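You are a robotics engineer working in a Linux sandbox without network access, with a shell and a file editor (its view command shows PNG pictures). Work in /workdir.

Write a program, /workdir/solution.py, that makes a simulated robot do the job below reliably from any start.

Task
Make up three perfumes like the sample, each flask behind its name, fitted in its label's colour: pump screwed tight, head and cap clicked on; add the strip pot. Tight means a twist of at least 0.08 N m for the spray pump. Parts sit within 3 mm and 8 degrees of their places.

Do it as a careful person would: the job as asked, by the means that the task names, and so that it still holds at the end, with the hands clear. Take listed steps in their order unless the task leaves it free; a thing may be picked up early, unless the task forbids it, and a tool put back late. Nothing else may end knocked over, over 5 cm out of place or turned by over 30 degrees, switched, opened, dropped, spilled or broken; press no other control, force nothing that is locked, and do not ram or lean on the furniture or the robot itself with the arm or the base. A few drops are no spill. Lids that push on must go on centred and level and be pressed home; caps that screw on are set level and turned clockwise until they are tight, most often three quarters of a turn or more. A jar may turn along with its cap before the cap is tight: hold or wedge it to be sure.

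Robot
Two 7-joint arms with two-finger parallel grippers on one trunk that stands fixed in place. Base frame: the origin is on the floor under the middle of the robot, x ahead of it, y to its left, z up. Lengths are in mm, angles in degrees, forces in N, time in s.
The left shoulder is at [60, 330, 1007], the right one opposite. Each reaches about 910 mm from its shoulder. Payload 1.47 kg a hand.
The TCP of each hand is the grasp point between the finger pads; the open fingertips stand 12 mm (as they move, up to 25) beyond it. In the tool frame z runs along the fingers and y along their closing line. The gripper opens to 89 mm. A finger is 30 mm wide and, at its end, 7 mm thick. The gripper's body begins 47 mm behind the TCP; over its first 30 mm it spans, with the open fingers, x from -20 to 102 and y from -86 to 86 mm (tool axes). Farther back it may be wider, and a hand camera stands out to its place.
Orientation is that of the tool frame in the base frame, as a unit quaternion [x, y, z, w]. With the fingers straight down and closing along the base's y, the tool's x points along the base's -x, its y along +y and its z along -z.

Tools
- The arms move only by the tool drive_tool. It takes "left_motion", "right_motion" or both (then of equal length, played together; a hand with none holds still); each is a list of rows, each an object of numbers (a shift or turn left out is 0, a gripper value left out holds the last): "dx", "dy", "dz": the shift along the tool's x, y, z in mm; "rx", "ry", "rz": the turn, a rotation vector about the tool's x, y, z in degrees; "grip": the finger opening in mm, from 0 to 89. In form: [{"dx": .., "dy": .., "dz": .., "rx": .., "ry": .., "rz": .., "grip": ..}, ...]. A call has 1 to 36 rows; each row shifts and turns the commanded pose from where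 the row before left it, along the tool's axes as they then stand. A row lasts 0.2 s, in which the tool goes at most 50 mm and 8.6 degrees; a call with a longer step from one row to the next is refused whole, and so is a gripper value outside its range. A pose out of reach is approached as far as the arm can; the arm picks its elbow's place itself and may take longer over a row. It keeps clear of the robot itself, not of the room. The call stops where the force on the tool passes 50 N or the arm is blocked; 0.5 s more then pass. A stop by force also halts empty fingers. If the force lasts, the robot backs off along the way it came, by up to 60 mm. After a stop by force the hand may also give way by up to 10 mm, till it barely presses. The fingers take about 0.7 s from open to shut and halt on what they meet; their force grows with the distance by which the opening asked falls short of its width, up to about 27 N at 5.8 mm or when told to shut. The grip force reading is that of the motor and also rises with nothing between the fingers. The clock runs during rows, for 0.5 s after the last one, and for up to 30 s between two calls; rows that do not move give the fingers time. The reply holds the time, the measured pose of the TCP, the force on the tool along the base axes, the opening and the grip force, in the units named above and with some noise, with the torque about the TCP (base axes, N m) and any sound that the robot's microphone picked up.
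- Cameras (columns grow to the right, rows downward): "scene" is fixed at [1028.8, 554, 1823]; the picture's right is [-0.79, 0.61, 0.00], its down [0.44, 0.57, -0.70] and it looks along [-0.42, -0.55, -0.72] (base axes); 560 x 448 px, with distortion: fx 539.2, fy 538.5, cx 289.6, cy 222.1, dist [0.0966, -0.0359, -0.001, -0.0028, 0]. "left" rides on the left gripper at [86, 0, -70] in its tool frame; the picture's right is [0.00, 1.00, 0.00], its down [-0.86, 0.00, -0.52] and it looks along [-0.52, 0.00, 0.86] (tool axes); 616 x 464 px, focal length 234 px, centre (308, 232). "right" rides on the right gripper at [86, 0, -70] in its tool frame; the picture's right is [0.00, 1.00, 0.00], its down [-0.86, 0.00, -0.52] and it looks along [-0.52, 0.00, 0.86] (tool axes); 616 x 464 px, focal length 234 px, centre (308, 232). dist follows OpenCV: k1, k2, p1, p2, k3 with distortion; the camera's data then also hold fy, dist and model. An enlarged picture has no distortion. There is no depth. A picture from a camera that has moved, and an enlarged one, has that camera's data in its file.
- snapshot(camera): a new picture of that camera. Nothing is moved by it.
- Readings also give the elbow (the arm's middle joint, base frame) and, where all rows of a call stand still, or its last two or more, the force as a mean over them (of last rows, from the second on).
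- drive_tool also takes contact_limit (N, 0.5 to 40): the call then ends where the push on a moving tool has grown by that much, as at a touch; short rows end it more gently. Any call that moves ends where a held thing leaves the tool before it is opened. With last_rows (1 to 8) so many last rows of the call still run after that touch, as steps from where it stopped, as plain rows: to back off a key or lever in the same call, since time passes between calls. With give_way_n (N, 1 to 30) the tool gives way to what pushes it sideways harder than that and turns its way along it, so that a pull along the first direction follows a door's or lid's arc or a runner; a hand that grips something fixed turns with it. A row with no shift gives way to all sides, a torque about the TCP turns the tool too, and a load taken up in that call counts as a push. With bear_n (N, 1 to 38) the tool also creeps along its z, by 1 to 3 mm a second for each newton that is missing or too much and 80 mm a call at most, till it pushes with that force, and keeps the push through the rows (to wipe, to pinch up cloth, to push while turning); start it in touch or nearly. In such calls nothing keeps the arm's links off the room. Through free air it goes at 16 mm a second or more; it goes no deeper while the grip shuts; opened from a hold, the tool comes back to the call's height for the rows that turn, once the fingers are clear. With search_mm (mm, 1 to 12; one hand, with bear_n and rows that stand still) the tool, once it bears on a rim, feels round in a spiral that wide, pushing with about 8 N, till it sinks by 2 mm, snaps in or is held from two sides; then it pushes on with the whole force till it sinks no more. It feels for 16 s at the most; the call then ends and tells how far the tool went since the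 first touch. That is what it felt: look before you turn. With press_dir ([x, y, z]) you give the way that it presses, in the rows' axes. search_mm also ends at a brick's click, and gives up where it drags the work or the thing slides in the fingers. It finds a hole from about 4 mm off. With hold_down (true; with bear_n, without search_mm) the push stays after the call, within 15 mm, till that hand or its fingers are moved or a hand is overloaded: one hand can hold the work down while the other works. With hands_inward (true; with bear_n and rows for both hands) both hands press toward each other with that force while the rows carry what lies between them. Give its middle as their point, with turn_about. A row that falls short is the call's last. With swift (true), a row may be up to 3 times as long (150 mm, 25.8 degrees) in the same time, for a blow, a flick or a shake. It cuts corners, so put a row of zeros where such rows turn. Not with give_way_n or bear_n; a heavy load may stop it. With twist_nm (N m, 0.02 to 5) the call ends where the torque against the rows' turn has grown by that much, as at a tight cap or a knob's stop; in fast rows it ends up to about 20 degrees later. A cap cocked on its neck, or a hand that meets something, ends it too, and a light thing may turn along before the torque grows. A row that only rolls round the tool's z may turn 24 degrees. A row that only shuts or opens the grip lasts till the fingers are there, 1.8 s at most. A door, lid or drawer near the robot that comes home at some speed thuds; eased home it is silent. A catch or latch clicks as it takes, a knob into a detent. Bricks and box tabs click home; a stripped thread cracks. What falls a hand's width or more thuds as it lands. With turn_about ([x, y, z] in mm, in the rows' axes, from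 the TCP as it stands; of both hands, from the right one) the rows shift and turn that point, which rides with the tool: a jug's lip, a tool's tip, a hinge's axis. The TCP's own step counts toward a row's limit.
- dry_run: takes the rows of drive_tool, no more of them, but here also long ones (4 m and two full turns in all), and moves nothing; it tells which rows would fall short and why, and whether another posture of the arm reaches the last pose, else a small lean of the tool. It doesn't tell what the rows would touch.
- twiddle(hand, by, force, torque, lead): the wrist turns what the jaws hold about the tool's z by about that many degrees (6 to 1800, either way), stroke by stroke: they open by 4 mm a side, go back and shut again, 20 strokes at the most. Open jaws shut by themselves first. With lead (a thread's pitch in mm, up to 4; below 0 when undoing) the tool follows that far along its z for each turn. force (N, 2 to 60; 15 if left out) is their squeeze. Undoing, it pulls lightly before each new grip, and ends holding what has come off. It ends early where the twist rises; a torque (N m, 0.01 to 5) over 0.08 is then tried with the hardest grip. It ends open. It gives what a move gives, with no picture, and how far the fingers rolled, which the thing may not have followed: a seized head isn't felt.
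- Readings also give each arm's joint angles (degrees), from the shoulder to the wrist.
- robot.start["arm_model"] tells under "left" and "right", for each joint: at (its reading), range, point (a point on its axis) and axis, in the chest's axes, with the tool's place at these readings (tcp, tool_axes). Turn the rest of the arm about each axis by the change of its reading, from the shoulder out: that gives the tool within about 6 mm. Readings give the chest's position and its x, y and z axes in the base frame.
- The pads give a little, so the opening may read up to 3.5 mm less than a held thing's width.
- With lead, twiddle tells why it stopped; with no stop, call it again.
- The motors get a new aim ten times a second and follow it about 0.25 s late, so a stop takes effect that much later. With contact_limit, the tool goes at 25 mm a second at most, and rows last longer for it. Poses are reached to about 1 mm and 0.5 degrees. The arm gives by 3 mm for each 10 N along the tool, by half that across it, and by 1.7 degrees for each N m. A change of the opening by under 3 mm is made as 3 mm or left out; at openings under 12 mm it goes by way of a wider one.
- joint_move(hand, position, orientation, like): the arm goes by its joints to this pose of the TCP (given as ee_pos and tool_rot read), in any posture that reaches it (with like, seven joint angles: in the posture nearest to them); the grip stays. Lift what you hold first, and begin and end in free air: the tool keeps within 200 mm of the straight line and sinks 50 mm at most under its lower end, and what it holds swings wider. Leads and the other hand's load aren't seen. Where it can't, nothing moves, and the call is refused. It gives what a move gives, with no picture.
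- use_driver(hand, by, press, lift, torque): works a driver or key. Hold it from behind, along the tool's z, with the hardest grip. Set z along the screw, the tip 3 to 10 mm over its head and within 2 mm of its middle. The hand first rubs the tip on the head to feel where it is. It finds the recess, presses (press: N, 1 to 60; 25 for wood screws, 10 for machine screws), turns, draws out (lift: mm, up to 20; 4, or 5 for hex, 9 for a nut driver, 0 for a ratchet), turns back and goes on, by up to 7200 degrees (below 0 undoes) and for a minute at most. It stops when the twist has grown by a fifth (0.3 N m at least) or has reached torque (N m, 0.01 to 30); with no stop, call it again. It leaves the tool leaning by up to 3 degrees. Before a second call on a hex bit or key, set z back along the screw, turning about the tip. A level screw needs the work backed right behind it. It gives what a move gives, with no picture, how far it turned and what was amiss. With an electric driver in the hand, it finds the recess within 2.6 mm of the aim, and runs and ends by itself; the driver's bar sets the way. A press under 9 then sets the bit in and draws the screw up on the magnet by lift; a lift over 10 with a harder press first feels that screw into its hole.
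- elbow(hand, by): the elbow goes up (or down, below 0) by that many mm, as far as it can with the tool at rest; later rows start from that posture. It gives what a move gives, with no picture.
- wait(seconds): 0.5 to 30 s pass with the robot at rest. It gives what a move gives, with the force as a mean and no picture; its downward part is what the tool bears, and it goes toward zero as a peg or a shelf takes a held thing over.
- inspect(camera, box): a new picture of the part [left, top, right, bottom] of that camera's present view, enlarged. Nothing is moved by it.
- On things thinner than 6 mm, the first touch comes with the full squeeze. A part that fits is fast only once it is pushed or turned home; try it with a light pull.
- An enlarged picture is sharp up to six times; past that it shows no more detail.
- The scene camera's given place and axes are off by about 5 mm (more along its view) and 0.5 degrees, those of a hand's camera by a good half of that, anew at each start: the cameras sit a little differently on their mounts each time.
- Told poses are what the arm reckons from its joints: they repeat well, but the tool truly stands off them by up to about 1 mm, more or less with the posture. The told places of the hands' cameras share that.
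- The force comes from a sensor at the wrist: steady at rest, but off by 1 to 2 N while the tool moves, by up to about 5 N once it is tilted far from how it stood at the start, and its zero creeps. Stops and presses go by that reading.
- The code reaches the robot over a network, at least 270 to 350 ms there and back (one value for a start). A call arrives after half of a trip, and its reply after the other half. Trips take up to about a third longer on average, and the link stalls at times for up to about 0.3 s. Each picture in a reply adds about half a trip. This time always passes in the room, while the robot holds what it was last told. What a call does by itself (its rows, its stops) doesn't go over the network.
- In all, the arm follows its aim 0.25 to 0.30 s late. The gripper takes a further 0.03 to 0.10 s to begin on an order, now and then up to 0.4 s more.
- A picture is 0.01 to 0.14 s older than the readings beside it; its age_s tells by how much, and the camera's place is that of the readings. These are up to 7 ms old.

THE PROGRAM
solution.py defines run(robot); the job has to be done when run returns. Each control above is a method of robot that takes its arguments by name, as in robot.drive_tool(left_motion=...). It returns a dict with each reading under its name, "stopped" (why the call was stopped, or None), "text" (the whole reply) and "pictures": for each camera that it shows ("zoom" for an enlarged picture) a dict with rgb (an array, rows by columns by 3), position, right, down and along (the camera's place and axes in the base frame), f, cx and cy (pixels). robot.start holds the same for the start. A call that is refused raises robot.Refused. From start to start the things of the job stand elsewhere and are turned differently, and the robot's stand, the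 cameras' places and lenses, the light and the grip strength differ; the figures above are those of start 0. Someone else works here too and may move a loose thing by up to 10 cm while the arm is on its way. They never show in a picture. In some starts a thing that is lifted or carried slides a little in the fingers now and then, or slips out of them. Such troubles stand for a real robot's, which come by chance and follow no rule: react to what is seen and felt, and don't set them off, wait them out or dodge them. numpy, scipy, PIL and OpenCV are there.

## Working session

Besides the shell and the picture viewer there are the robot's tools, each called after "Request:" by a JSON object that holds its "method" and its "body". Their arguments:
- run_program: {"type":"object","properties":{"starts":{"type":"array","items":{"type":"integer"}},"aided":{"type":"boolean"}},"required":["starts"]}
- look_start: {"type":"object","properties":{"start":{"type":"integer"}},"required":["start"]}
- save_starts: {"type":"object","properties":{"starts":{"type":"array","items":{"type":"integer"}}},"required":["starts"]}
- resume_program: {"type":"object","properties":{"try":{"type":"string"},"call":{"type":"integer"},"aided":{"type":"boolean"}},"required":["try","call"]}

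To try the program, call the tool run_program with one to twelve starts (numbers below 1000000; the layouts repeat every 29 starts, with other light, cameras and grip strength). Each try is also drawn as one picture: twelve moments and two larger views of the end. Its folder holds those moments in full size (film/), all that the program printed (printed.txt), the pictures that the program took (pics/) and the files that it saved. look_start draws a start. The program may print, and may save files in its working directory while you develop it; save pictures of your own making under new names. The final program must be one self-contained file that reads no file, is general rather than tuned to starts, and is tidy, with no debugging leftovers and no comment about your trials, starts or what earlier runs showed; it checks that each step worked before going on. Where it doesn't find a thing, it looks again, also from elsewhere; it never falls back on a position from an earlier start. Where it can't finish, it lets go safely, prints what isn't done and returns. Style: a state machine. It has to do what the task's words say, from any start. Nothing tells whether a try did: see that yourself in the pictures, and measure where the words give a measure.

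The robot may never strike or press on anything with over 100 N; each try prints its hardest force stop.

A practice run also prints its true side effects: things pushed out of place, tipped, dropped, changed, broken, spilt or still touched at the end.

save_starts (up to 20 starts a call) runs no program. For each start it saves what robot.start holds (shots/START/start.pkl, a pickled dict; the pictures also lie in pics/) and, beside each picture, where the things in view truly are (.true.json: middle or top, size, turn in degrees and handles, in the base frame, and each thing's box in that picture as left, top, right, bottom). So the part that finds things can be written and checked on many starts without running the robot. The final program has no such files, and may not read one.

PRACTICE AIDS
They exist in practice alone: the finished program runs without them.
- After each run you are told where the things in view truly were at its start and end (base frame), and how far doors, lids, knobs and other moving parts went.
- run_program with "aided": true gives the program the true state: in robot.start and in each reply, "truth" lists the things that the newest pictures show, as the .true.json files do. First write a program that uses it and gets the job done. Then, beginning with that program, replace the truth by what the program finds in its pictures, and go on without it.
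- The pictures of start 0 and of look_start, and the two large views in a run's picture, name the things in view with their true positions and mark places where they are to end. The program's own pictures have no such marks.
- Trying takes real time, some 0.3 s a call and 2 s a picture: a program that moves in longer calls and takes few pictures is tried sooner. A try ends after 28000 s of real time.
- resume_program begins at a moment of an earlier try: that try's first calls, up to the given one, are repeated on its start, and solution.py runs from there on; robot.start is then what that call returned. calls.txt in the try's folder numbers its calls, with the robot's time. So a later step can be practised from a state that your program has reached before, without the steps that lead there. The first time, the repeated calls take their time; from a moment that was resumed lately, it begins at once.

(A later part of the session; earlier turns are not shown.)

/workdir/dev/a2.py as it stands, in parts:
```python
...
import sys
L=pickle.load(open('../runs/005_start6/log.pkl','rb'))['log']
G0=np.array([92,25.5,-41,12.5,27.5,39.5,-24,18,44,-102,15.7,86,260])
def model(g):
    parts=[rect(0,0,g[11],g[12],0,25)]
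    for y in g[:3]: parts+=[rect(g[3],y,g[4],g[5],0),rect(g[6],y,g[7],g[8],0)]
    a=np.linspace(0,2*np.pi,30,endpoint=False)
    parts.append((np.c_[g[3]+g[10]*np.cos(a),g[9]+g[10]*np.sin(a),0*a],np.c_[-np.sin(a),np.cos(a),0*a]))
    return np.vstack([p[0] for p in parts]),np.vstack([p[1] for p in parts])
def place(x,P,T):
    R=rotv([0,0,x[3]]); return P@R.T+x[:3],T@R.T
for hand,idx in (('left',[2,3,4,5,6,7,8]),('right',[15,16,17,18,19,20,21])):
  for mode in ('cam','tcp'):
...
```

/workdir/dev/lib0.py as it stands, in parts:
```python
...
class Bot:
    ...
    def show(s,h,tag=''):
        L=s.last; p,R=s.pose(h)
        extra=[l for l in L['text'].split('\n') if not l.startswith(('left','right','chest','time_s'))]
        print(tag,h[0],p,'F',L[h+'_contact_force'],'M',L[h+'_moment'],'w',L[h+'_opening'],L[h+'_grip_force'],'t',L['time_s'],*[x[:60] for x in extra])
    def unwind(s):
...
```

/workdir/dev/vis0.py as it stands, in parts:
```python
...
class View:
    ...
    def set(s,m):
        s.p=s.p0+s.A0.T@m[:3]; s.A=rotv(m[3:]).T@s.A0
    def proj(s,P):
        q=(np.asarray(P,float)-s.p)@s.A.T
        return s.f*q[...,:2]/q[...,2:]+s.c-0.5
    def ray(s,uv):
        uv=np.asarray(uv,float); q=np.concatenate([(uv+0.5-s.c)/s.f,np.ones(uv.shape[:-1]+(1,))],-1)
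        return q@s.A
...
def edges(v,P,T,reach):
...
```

```bash
cd /workdir/dev
cat > a4.py <<'E'
from vis0 import *
L=pickle.load(open('../runs/005_start6/log.pkl','rb'))['log']
g=np.array([92,26,-40,12,27.0,39.2,-24,17.6,43.8,-102,15.6,86.3,260.2])
exec(open('a2.py').read().split('G0=')[1].split('\n',1)[1].split('for hand')[0])
def toolR(v): return np.array([v.A0.T@[0,-0.856,-0.517],v.A0[0],v.A0.T@[0,-0.517,0.856]]).T
for hand,idx,fi in (('left',[2,3,4,5,6,7,8],[12,13]),('right',[15,16,17,18,19,20,21],[25,26])):
  for mode in ('cam','tcp'):
    def mk(i):
        v=View(L[i]['pic'])
        if mode=='tcp': v.p0=np.array(L[i]['read'][hand+'_ee_pos'])+toolR(v)@[86,0,-70]
        return v
    V=[mk(i) for i in idx]
    S=np.array([592.5,-50,790,0.]); obs=[]; ms=[]
    for v in V:
        m=np.zeros(6)
        for reach in (12,6,3,2):
            v.set(m); P,T=place(S,*model(g)); q,n,ok=edges(v,P,T,reach)
            def res(m):
                v.set(m); return np.r_[((v.proj(P)-q)*n).sum(1)[ok],m*0.02]
            m=least_squares(res,m,loss='cauchy',f_scale=reach/6).x
        obs.append((q,n,ok)); ms.append(m)
    def res(x):
        m,S=x[:6],x[6:10]; P,T=place(S,*model(g)); out=[]
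        for k,(v,(q,n,ok)) in enumerate(zip(V,obs)):
            d=x[10+6*k:16+6*k]; v.set(m+d)
            out+=[((v.proj(P)-q)*n).sum(1)[ok],d[:3]*1.5,d[3:]*10]
        return np.concatenate(out)
    s=least_squares(res,np.r_[np.mean(ms,0),S,np.zeros(6*len(V))],loss='soft_l1',f_scale=0.4); x=s.x
    print(hand,mode,'mount',x[:6],'stand',x[6:10],np.sqrt((x[10:].reshape(-1,6)**2).mean(0)))
    for i in fi:
        v=mk(i); v.set(x[:6]); R=toolR(v); p=v.p0-R@[86,0,-70]; w=L[i]['read'][hand+'_opening']; tp=12+math.sqrt(55**2-(w/2-9)**2)-42.04
        o=[]
        for sg in(-1,1):
            t=np.linspace(-8,8,9); P=p+np.c_[t,0*t+sg*w/2,0*t+tp]@R.T; q,n,ok=edges(v,P,np.tile(R[:,0],(9,1)),10)
            d=v.ray(q)@R; c=(v.p-p)@R; Q=c+d*((tp-c[2])/d[:,2:]); o.append(np.median(Q[:,1]))
            t=np.linspace(3.5,5,5); P=p+np.c_[0*t+15,sg*(w/2+t),0*t+tp]@R.T; q,n,ok=edges(v,P,np.tile(R[:,1],(5,1)),16)
            d=v.ray(q)@R; Q=c+d*((tp-c[2])/d[:,2:]); o.append(np.median(Q[:,0]))
        print('   w',w,'ymid %.2f  gap %.2f  xtip'%((o[0]+o[2])/2,o[2]-o[0]),np.array([o[1],o[3]]))
E
python3 a4.py
```

```text
left cam mount [-2.03  1.74  5.4   0.08  0.16 -0.27] stand [592.75 -49.69 789.57   0.17] [0.09 0.03 0.29 0.04 0.04 0.02]
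   w 60.1 ymid 0.53  gap 61.24  xtip [12.83 13.1 ]
   w 30.0 ymid 0.55  gap 30.69  xtip [12.95 13.13]
left tcp mount [-2.99  1.3   4.65  0.09  0.16 -0.26] stand [592.96 -49.83 790.71   0.16] [0.45 0.31 0.38 0.04 0.05 0.02]
   w 60.1 ymid -0.43  gap 61.51  xtip [13.34 13.6 ]
   w 30.0 ymid -0.41  gap 30.82  xtip [13.43 13.63]
right cam mount [ 0.63  2.11 -1.43  0.19 -0.16  0.38] stand [592.28 -49.65 792.02  -0.03] [0.16 0.27 0.23 0.11 0.02 0.06]
   w 60.1 ymid 0.04  gap 61.60  xtip [14.22 14.18]
   w 30.0 ymid 0.03  gap 30.90  xtip [14.34 14.31]
right tcp mount [ 0.38  2.84 -2.01  0.2  -0.16  0.36] stand [592.17 -49.52 792.27  -0.01] [0.27 0.12 0.28 0.11 0.02 0.06]
   w 60.1 ymid -0.20  gap 62.17  xtip [13.19 13.23]
   w 30.0 ymid -0.20  gap 31.20  xtip [13.36 13.34]
```

```bash
cd /workdir/dev
cat > p0_base.py <<'E'
"""Makes up three perfumes on the marble stand and adds the strip pot.

Lengths are in mm, angles in degrees, forces in N, all in the robot's base frame.
"""
import math
from dataclasses import dataclass, field

import cv2
import numpy as np
from scipy.optimize import least_squares
from scipy.spatial.transform import Rotation

# ---------------------------------------------------------------- geometry

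X, Y, Z = np.eye(3)
FINGERS_DOWN = np.diag([1.0, -1.0, -1.0])


def vec(*values):
    return np.array(values, float)


def unit(v):
    return v / np.maximum(np.linalg.norm(v, axis=-1, keepdims=True), 1e-9)


def rot(v):
    """Rotation matrix (or matrices) of a rotation vector in degrees."""
    return Rotation.from_rotvec(np.asarray(v, float), degrees=True).as_matrix()


def rotvec(R):
    return Rotation.from_matrix(R).as_rotvec(degrees=True)


def wrap(angle):
    return (angle + 180.0) % 360.0 - 180.0


def heading(v):
    return math.degrees(math.atan2(v[1], v[0]))


def tool_axes(yaw, lean):
    """Tool axes with the camera side toward yaw and the fingers leaning that way."""
    return rot(Z * yaw) @ rot(-Y * lean) @ FINGERS_DOWN


def swing_twist(R):
    """Splits tool axes into a swing away from straight down and a yaw."""
    axis = np.cross(-Z, R[:, 2])
    swing = unit(axis) * math.degrees(math.atan2(np.linalg.norm(axis), -R[2, 2]))
    return swing, heading(rot(-swing) @ R[:, 0])


@dataclass
class Pose:
    p: np.ndarray
    R: np.ndarray = field(default_factory=lambda: np.eye(3))

    def __matmul__(self, other):
        return Pose(self.p + self.R @ other.p, self.R @ other.R)

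    def __call__(self, points):
        return np.asarray(points, float) @ self.R.T + self.p

    def inverse(self):
        return Pose(-self.R.T @ self.p, self.R.T)

    def shifted(self, shift):
        return Pose(self.p + shift, self.R)


def upright(p, yaw=0.0):
    return Pose(np.array(p, float), rot(Z * yaw))


class Trouble(Exception):
    """A step did not go as planned."""

E
cat > p1_arm.py <<'E'

# ---------------------------------------------------------------- the arms

CAMERA = Pose(vec(86, 0, -70), np.array([[0, -0.856, -0.517], [1, 0, 0], [0, -0.517, 0.856]]))
SHOULDERS = {"left": vec(60, 330, 1007), "right": vec(60, -330, 1007)}
UPPER_ARM, FOREARM, WRIST_OFFSET, HAND_LENGTH = 297.7, 351.2, 76.0, 247.0
OPEN = 88.0


def fingertip(opening):
    """How far the fingertips stand beyond the TCP; they swing on 55 mm links."""
    return math.sqrt(55.0 ** 2 - (opening / 2 - 9.0) ** 2) - 29.9


def hand_boxes(opening):
    """The hand as boxes (low corner, high corner) in the tool frame."""
    half, tip = opening / 2, fingertip(opening)
    finger = [((-16, half, tip - 10), (16, half + 7, tip)),
              ((-16, half, tip - 44), (16, half + 13, tip - 10)),
              ((-16, half - 4, tip - 56), (16, half + 22, tip - 44)),
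              ((-16, half - 12, tip - 66), (16, half + 38, tip - 54)),
              ((-10, 40, tip - 100), (10, max(half + 44, 60), tip - 64))]
    mirrored = [((a[0], -b[1], a[2]), (b[0], -a[1], b[2])) for a, b in finger]
    body = [((-24, -52, -75), (24, 52, -47)), ((-38, -52, -190), (38, 52, -75)),
            ((-64, -20, -122), (-38, 20, -76)), ((66, -17, -100), (107, 17, -58))]
    return [np.array(box, float) for box in finger + mirrored + body]


class Arm:
    """One arm with its gripper and camera."""

    def __init__(self, robot, name, readings):
        self.robot, self.name, self.readings = robot, name, readings
        self.shoulder = SHOULDERS[name]
        self.mount = np.zeros(6)
        self.aim = self.pose
        model = robot.start["arm_model"][name]
        self.roll_sign = -np.sign(np.dot(model["axis"][6], np.array(model["tool_axes"])[2]))

    def read(self, what):
        return self.readings[f"{self.name}_{what}"]

    @property
    def pose(self):
        return Pose(np.array(self.read("ee_pos"), float),
                    Rotation.from_quat(self.read("tool_rot")).as_matrix())

    @property
    def opening(self):
        return self.read("opening")

    # -- what the arm can do

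    def bearing(self, pose):
        """Direction from the shoulder to the wrist."""
        return heading(pose.p - HAND_LENGTH * pose.R[:, 2] - self.shoulder)

    def roll(self, pose):
        """How far the camera side is turned from the arm's own direction."""
        return wrap(swing_twist(pose.R)[1] - self.bearing(pose))

    def strain(self, pose):
        """A cost that grows toward the end of the reach and the wrist's limits; inf beyond."""
        along = pose.R[:, 2]
        flange = pose.p - HAND_LENGTH * along
        forearm = unit(flange - self.shoulder)
        for _ in range(3):
            aside = unit(forearm - (forearm @ along) * along)
            line = flange - WRIST_OFFSET * aside - self.shoulder
            span = np.linalg.norm(line)
            cosine = (span ** 2 + FOREARM ** 2 - UPPER_ARM ** 2) / (2 * span * FOREARM)
            level = unit(np.cross(Z, line))
            forearm = rot(level * (math.degrees(math.acos(min(cosine, 1.0))) + 12.7)) @ unit(line)
        slack = UPPER_ARM + FOREARM - span
        bend = math.degrees(math.acos(np.clip(forearm @ along, -1, 1)))
        under = np.cross(level, forearm)
        swivel = abs(math.degrees(math.atan2(along @ level, along @ under)))
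        roll = abs(self.roll(pose))
        if slack < 10 or span < 250 or roll > 160:
            return math.inf
        return (max(0, 45 - slack) / 12) ** 2 + (max(0, 25 - bend) / 15) ** 2 \
            + (max(0, swivel - 60) / 40) ** 2 + (max(0, roll - 90) / 50) ** 2

    # -- paths

    def between(self, a, b, step, turn=8.4, roll=None):
        """Poses from a to b, turning the way that the last joint allows."""
        (swing_a, yaw_a), (swing_b, _) = swing_twist(a.R), swing_twist(b.R)
        roll_a = self.roll(a) if roll is None else roll + wrap(self.roll(a) - roll)
        spin = self.roll(b) - roll_a + wrap(self.bearing(b) - self.bearing(a))
        sweep = math.hypot(spin, np.linalg.norm(swing_b - swing_a)) * 1.05
        count = max(1, math.ceil(np.linalg.norm(b.p - a.p) / step), math.ceil(sweep / turn))
        while True:
            poses = [Pose(a.p + t * (b.p - a.p),
                          rot(swing_a + t * (swing_b - swing_a)) @ tool_axes(yaw_a + t * spin, 0))
                     for t in np.arange(count + 1) / count]
            if all(np.linalg.norm(rotvec(u.R.T @ v.R)) <= turn for u, v in zip(poses, poses[1:])):
                return poses[1:]
            count += 1

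    def route(self, goals, step=40.0, turn=8.4):
        """Poses from the present aim through the goals."""
        joints = self.read("joint angles")
        roll = self.roll_sign * (joints[6] + joints[4] * math.cos(math.radians(joints[5])))
        poses = [self.aim]
        for goal in goals:
            poses += self.between(poses[-1], goal, step, turn, roll)
            roll = None
        return poses[1:]

    def rows(self, poses):
        steps = [a.inverse() @ b for a, b in zip([self.aim] + poses, poses)]
        names = ("dx", "dy", "dz", "rx", "ry", "rz")
        return [dict(zip(names, map(float, np.r_[s.p, rotvec(s.R)]))) for s in steps]

    def can_follow(self, goals):
        rows = self.rows(self.route(goals, step=300.0, turn=30.0))
        try:
            return "every row is in reach" in self.robot.dry_run(**{f"{self.name}_motion": rows})["text"]
        except self.robot.Refused:
            return False

    # -- moving

    def drive(self, rows, aim, **options):
        """One drive_tool call that is to end at aim; returns why it was stopped, if it was."""
        self.readings.update(self.robot.drive_tool(**{f"{self.name}_motion": rows}, **options))
        stopped, pose = self.readings["stopped"], self.pose
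        astray = np.linalg.norm(pose.p - aim.p) > 2.5 or np.linalg.norm(rotvec(pose.R.T @ aim.R)) > 1.2
        self.aim = pose if stopped or astray else aim
        return stopped

    def follow(self, poses, opening=None, **options):
        for first in range(0, len(poses), 36):
            part = poses[first:first + 36]
            rows = self.rows(part)
            if opening is not None:
                rows[0]["grip"] = float(opening)
            stopped = self.drive(rows, part[-1], **options)
            if stopped:
                return stopped
        return None

    def go(self, *goals, step=40.0, opening=None):
        """Moves through free air and checks that the hand got there."""
        stopped = self.follow(self.route(goals, step), opening)
        if not stopped and 2.5 < np.linalg.norm(self.pose.p - goals[-1].p) < 30:
            stopped = self.follow(self.route(goals[-1:], step))
        if stopped:
            raise Trouble(f"the {self.name} hand was stopped: {stopped}")
        if np.linalg.norm(self.pose.p - goals[-1].p) > 4:
            raise Trouble(f"the {self.name} hand fell short of its goal")

    def grip(self, opening):
        self.readings.update(self.robot.drive_tool(**{f"{self.name}_motion": [{"grip": float(opening)}]}))
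        return self.opening

    # -- looking

    def picture(self, centre=(308, 232), zoom=1.0):
        """An enlarged picture around a pixel of the camera's view."""
        half = vec(308, 232) / zoom
        centre = np.clip(centre, half, vec(616, 464) - half)
        box = [int(round(v)) for v in np.r_[centre - half, centre + half]]
        reply = self.robot.inspect(camera=self.name, box=box)
        return View(reply["pictures"]["zoom"], self.pose, self.opening, self.mount)

    def look_at(self, point, radius):
        """A picture that shows a ball of that radius around the point."""
        q = (self.pose @ CAMERA).inverse()(point)
        zoom = np.clip(232 / (234 * radius / q[2] * (np.linalg.norm(q) / q[2])), 1.05, 6)
        return self.picture(vec(308, 232) + 234 * q[:2] / q[2], zoom)


def viewpoint(point, distance, yaw, lean, above=10.0):
    """The TCP pose that shows the point this many degrees above the picture's middle."""
    R = tool_axes(yaw, lean)
    sight = CAMERA.R @ unit(vec(0, -math.tan(math.radians(above)), 1))
    return Pose(point - R @ (CAMERA.p + distance * sight), R)

E
cat > p2_view.py <<'E'

# ---------------------------------------------------------------- pictures

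class View:
    """A picture of a hand's camera with the place it was taken from."""

    def __init__(self, picture, tcp, opening, mount):
        self.rgb, self.f = picture["rgb"], picture["f"]
        self.centre = vec(picture["cx"], picture["cy"]) - 0.5
        axes = np.array([picture["right"], picture["down"], picture["along"]], float).T
        self.told = Pose(np.array(picture["position"], float), Rotation.from_matrix(axes).as_matrix())
        self.tool = Pose(tcp.p, Rotation.from_matrix(axes @ CAMERA.R.T).as_matrix())
        self.opening = opening
        self.smooth = cv2.GaussianBlur(self.rgb.astype(np.float32), (0, 0), 0.8)
        self.remount(mount)

    def remount(self, mount):
        """Corrects the told place by a shift and a turn in the camera's axes."""
        self.camera = self.told @ Pose(mount[:3], rot(mount[3:]))

    def project(self, points):
        q = (points - self.camera.p) @ self.camera.R
        return self.f * q[..., :2] / np.maximum(q[..., 2:], 1.0) + self.centre

    def lookup(self, image, pixels):
        """Values of an image at pixels of any shape; zero outside it."""
        flat = pixels.reshape(-1, 2).astype(np.float32)
        padded = np.pad(flat, ((0, -len(flat) % 1024), (0, 0))).reshape(-1, 1024, 2)
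        values = cv2.remap(image, padded, None, cv2.INTER_LINEAR)
        return values.reshape(padded.size // 2, -1)[:len(flat)].reshape(pixels.shape[:-1] + image.shape[2:])

    def nearest_edges(self, points, tangents, reach):
        """For points on model edges: the picture's edge within reach pixels, its normal, and if any."""
        pixels = self.project(points)
        along = unit(self.project(points + 0.1 * tangents) - pixels)
        normals = along[:, ::-1] * [1, -1]
        offsets = np.arange(-reach - 1.5, reach + 1.51, 0.5)
        lines = pixels[:, None] + normals[:, None] * offsets[:, None]
        profile = np.mean([self.lookup(self.smooth, lines + k * along[:, None]) for k in (-1.5, 0, 1.5)], 0)
        slope = np.linalg.norm(profile[:, 4:] - profile[:, :-4], axis=2)
        best = slope[:, 1:-1].argmax(1) + 1
        left, peak, right = (slope[np.arange(len(best)), best + k] for k in (-1, 0, 1))
        shift = offsets[best + 2] + np.clip((left - right) / np.minimum(left - 2 * peak + right, -1e-6) / 4, -.5, .5)
        inside = ((pixels > reach + 4) & (pixels < vec(*self.rgb.shape[1::-1]) - reach - 4)).all(1)
        found = inside & (peak > 12) & (peak >= np.maximum(left, right))
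        return pixels + normals * shift[:, None], normals, found

E
cat > p3_stand.py <<'E'

# ---------------------------------------------------------------- the stand

TABLE_Z, BOARD_Z, STAND_Z, RACK_Z = 760.0, 768.0, 790.0, 815.0
STAND_SIZE = (86.2, 260.2)
POCKETS = [vec(12, y, 0) for y in (92, 26, -40)]
POCKET_SIZE, POCKET_DEPTH = (27.0, 39.2), 14.0
PLATE_X, PLATE_SIZE = -24.0, (17.6, 43.8)
POT_POCKET, POT_POCKET_RADIUS = vec(12, -102, 0), 15.6


def rectangle(centre, size, count=8):
    """Points and tangents along the sides of a level rectangle."""
    run = np.linspace(-0.42, 0.42, count)[:, None]
    points, tangents = [], []
    for along, across in ((X * size[0], Y * size[1]), (Y * size[1], X * size[0])):
        for side in (-0.5, 0.5):
            points.append(centre + run * along + side * across)
            tangents.append(np.tile(unit(along), (count, 1)))
    return np.vstack(points), np.vstack(tangents)


def circle(centre, radius, count=24):
    a = np.linspace(0, 2 * math.pi, count, endpoint=False)
    return centre + radius * np.c_[np.cos(a), np.sin(a), 0 * a], np.c_[-np.sin(a), np.cos(a), 0 * a]


def joined(pieces):
    return tuple(np.vstack(arrays) for arrays in zip(*pieces))


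STAND_EDGES = joined([rectangle(np.zeros(3), STAND_SIZE, 24), circle(POT_POCKET, POT_POCKET_RADIUS)]
                     + [rectangle(p, POCKET_SIZE) for p in POCKETS]
                     + [rectangle(vec(PLATE_X, p[1], 0), PLATE_SIZE) for p in POCKETS])


def plan_points(frame, xs, ys):
    x, y = np.meshgrid(xs, ys, indexing="ij")
    return frame(np.stack([x, y, 0 * x], -1))


def spot_stand(view):
    """The stand's pose from its pattern of light and dark, or None."""
    x, y = np.meshgrid(np.arange(-54, 55, 2.0), np.arange(-142, 143, 2.0), indexing="ij")

    def within(centre, size):
        return (abs(x - centre[0]) < size[0] / 2) & (abs(y - centre[1]) < size[1] / 2)

    pattern = within((0, 0), STAND_SIZE).astype(np.float32)
    for p in POCKETS:
        pattern[within(p, POCKET_SIZE) | within((PLATE_X, p[1]), PLATE_SIZE)] = 0.25
    pattern[np.hypot(x - POT_POCKET[0], y - POT_POCKET[1]) < POT_POCKET_RADIUS] = 0.25
    grey = view.smooth.mean(2)
    best, pose = 0.6, None
    for yaw in range(-45, 46, 3):
        frame = upright([view.camera.p[0], view.camera.p[1], STAND_Z], yaw)
        grid = plan_points(frame, np.arange(-150, 350, 2.0), np.arange(-450, 450, 2.0))
        match = cv2.matchTemplate(view.lookup(grey, view.project(grid)), pattern, cv2.TM_CCOEFF_NORMED)
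        i, j = np.unravel_index(match.argmax(), match.shape)
        if match[i, j] > best:
            best, pose = match[i, j], upright(grid[i + x.shape[0] // 2, j + x.shape[1] // 2], yaw)
    return pose

E
cat > dbg.py <<'E'

import pickle
LOG=[]; TAG=['']
class Spy:
    def __init__(s,robot):
        s.r=robot; s.start=robot.start; s.Refused=robot.Refused; s.last=robot.start
    def __getattr__(s,name):
        def call(**kw):
            r=getattr(s.r,name)(**kw)
            if 'time_s' in r: s.last=r
            if r.get('pictures'):
                LOG.append(dict(tag=TAG[0],hand=kw.get('camera'),pic=list(r['pictures'].values())[0],truth=r.get('truth'),read={k:v for k,v in s.last.items() if k not in('pictures','text','truth','arm_model')}))
            return r
        return call
def save_log(**kw):
    pickle.dump(dict(log=LOG,**kw),open('log.pkl','wb'))
E
cat > e9.py <<'E'
def run(robot):
    robot=Spy(robot); rd=dict(robot.start)
    L,R=Arm(robot,'left',rd),Arm(robot,'right',rd)
    park=lambda a: Pose(vec(430,a.shoulder[1],1060),tool_axes(0,0))
    R.go(park(R))
    L.go(viewpoint(vec(580,100,790),330,0,31,0))
    TAG[0]='wide'; S=spot_stand(L.picture(zoom=1.0))
    print('stand',S.p,heading(S.R[:,0]))
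    B=S.p+[23,0,-22]
    for a,sg in((L,1),(R,-1)):
        TAG[0]='stand'; a.grip(30)
        c=S.p+[0,sg*25,0]; b=heading(c-a.shoulder)
        for yaw,leans,d in((0,(20,31,40),200),(-45,(20,31,40),170),(45,(20,31,40),170),(-sg*85,(10,20,31,40),190),(sg*85,(10,20,31,40),190)):
            opts=[viewpoint(c,d,b+yaw,l,12) for l in leans]
            g=min(opts,key=a.strain)
            if a.strain(g)>6 or not a.can_follow([g]): print('skip',a.name,yaw,a.strain(g)); continue
            a.go(g); a.picture((308,175),1.33)
        TAG[0]='survey'; a.grip(88)
        for dx,dy in((-60,150),(-60,300),(-150,230)):
            g=viewpoint(B+[dx,sg*dy,0],300,0,31,0)
            a.go(g); a.picture((308,145),1.6)
        TAG[0]='close'
        seen={(t['name'],tuple(np.round(np.array(t['centre'])/6))):t for e in LOG[-3:] for t in e['truth']}
        done=[]
        for t in seen.values():
            p=np.array(t['centre'])
            if t['tilt']>20 and sg*(p[1]-B[1])>0 and any(k in t['name'] for k in('pump','flask cap','strip')) and all(np.linalg.norm(p-q)>8 for q in done):
                done.append(p); b=heading(p-a.shoulder)
                for yaw,lean,up in((0,31,0),(0,31,35),(-40,15,0),(40,15,0)):
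                    g=viewpoint(p,215,b+yaw,lean,up)
                    if a.strain(g)<6 and a.can_follow([g]): a.go(g); a.look_at(p,50)
        a.go(park(a))
    save_log(S=S.p)
E
cat > build.sh <<'E'
#!/bin/bash
cd /workdir/dev; cat p[0-9]*.py "$@" > ../solution.py; python3 -m py_compile ../solution.py
E
chmod +x build.sh; ./build.sh dbg.py e9.py
```

```text
(no output)
```

Request:
{"method": "run_program", "body": {"starts": [1,4], "aided": true}}

```text
start 1: the program crashed; ended at 94 s after 68 calls; force stops 0; side effects: none; picture: runs/014_start1/film.png
truly, at the start (base frame, mm): iris flask middle [648.0, 195.0, 799.0], turned 26.0 degrees; cedar flask middle [736.0, 190.0, 799.0], turned -110.0 degrees; rose flask middle [596.0, 190.0, 799.0], turned -82.0 degrees; strip pot middle [650.0, -304.0, 809.0], turned -115.0 degrees; spray pump middle [733.0, -190.0, 805.0], turned -90.0 degrees; spray head middle [587.0, -255.0, 774.0], turned -90.0 degrees; flask cap middle [736.0, 268.0, 786.0], turned -90.0 degrees; spray pump middle [611.0, -163.0, 779.0], turned 46.0 degrees; spray head middle [653.0, -241.0, 774.0], turned 77.0 degrees; flask cap middle [666.0, 268.0, 786.0], turned -90.0 degrees; spray pump middle [665.0, -190.0, 805.0], turned -90.0 degrees; spray head middle [687.0, -255.0, 774.0], turned -90.0 degrees; flask cap middle [605.0, 256.0, 782.0], turned 95.0 degrees
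truly, at the end (base frame, mm): iris flask middle [648.0, 195.0, 799.0], turned 26.0 degrees; cedar flask middle [736.0, 190.0, 799.0], turned -110.0 degrees; rose flask middle [596.0, 190.0, 799.0], turned -82.0 degrees; strip pot middle [650.0, -304.0, 809.0], turned -115.0 degrees; spray pump middle [733.0, -190.0, 805.0], turned -90.0 degrees; spray head middle [587.0, -255.0, 774.0], turned -90.0 degrees; flask cap middle [736.0, 268.0, 786.0], turned -90.0 degrees; spray pump middle [611.0, -163.0, 779.0], turned 46.0 degrees; spray head middle [653.0, -241.0, 774.0], turned 77.0 degrees; flask cap middle [666.0, 268.0, 786.0], turned -90.0 degrees; spray pump middle [665.0, -190.0, 805.0], turned -90.0 degrees; spray head middle [687.0, -255.0, 774.0], turned -90.0 degrees; flask cap middle [605.0, 256.0, 782.0], turned 95.0 degrees; craft board middle [665.0, 0.0, 787.0], turned -90.0 degrees; perfume stand middle [642.0, 0.0, 779.0], turned -90.0 degrees; sample spray middle [753.0, 32.0, 818.0], turned -90.0 degrees
truly, parts that move: palette lid turns from 0 (shut) to 115 (open) degrees: -0 at the start, -0 to -0 on the way, -0 at the end; right bench drawer slides from 0 (shut) to 280 (open) mm: 0 at the start, 0 to 0 on the way, 0 at the end
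stand [643.8  -0.9 790. ] 0.0
Traceback (most recent call last):
  File "solution.py", line 413, in run
    if t['tilt']>20 and sg*(p[1]-B[1])>0 and any(k in t['name'] for k in('pump','flask cap','strip')) and all(np.linalg.norm(p-q)>8 for q in done):
       ~^^^^^^^^
KeyError: 'tilt'

start 4: the program ran to its end; ended at 99 s after 69 calls; force stops 0; side effects: none; picture: runs/014_start4/film.png
truly, at the start (base frame, mm): iris flask middle [616.0, 140.0, 799.0], turned -75.0 degrees; cedar flask middle [670.0, 139.0, 799.0], turned 11.0 degrees; rose flask middle [563.0, 155.0, 799.0], turned 173.0 degrees; strip pot middle [708.0, -367.0, 809.0], turned 46.0 degrees; spray pump middle [683.0, -240.0, 805.0], turned -90.0 degrees; spray head middle [540.0, -317.0, 774.0], turned -15.0 degrees; flask cap middle [686.0, 218.0, 786.0], turned -90.0 degrees; spray pump middle [547.0, -240.0, 805.0], turned -90.0 degrees; spray head middle [587.0, -305.0, 774.0], turned -90.0 degrees; flask cap middle [630.0, 223.0, 782.0], turned 46.0 degrees; spray pump middle [629.0, -271.0, 779.0], turned 133.0 degrees; spray head middle [637.0, -305.0, 774.0], turned -90.0 degrees; flask cap middle [546.0, 218.0, 786.0], turned -90.0 degrees; perfume stand middle [592.0, -50.0, 779.0], turned -90.0 degrees; sample spray middle [702.0, -18.0, 818.0], turned -90.0 degrees; craft board middle [615.0, -50.0, 787.0], turned -90.0 degrees
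truly, at the end (base frame, mm): iris flask middle [616.0, 140.0, 799.0], turned -75.0 degrees; cedar flask middle [670.0, 139.0, 799.0], turned 11.0 degrees; rose flask middle [563.0, 155.0, 799.0], turned 173.0 degrees; strip pot middle [708.0, -367.0, 809.0], turned 46.0 degrees; spray pump middle [683.0, -240.0, 805.0], turned -90.0 degrees; spray head middle [540.0, -317.0, 774.0], turned -15.0 degrees; flask cap middle [686.0, 218.0, 786.0], turned -90.0 degrees; spray pump middle [547.0, -240.0, 805.0], turned -90.0 degrees; spray head middle [587.0, -305.0, 774.0], turned -90.0 degrees; flask cap middle [630.0, 223.0, 782.0], turned 46.0 degrees; spray pump middle [629.0, -271.0, 779.0], turned 133.0 degrees; spray head middle [637.0, -305.0, 774.0], turned -90.0 degrees; flask cap middle [546.0, 218.0, 786.0], turned -90.0 degrees; nail polish cap middle [760.0, 361.0, 799.0], turned -88.0 degrees; nail polish cap middle [762.0, 407.0, 799.0], turned -102.0 degrees; craft board middle [615.0, -50.0, 787.0], turned -90.0 degrees
truly, parts that move: palette lid turns from 0 (shut) to 115 (open) degrees: -0 at the start, -0 to -0 on the way, -0 at the end
stand [593.  -46.4 790. ] 0.0
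```

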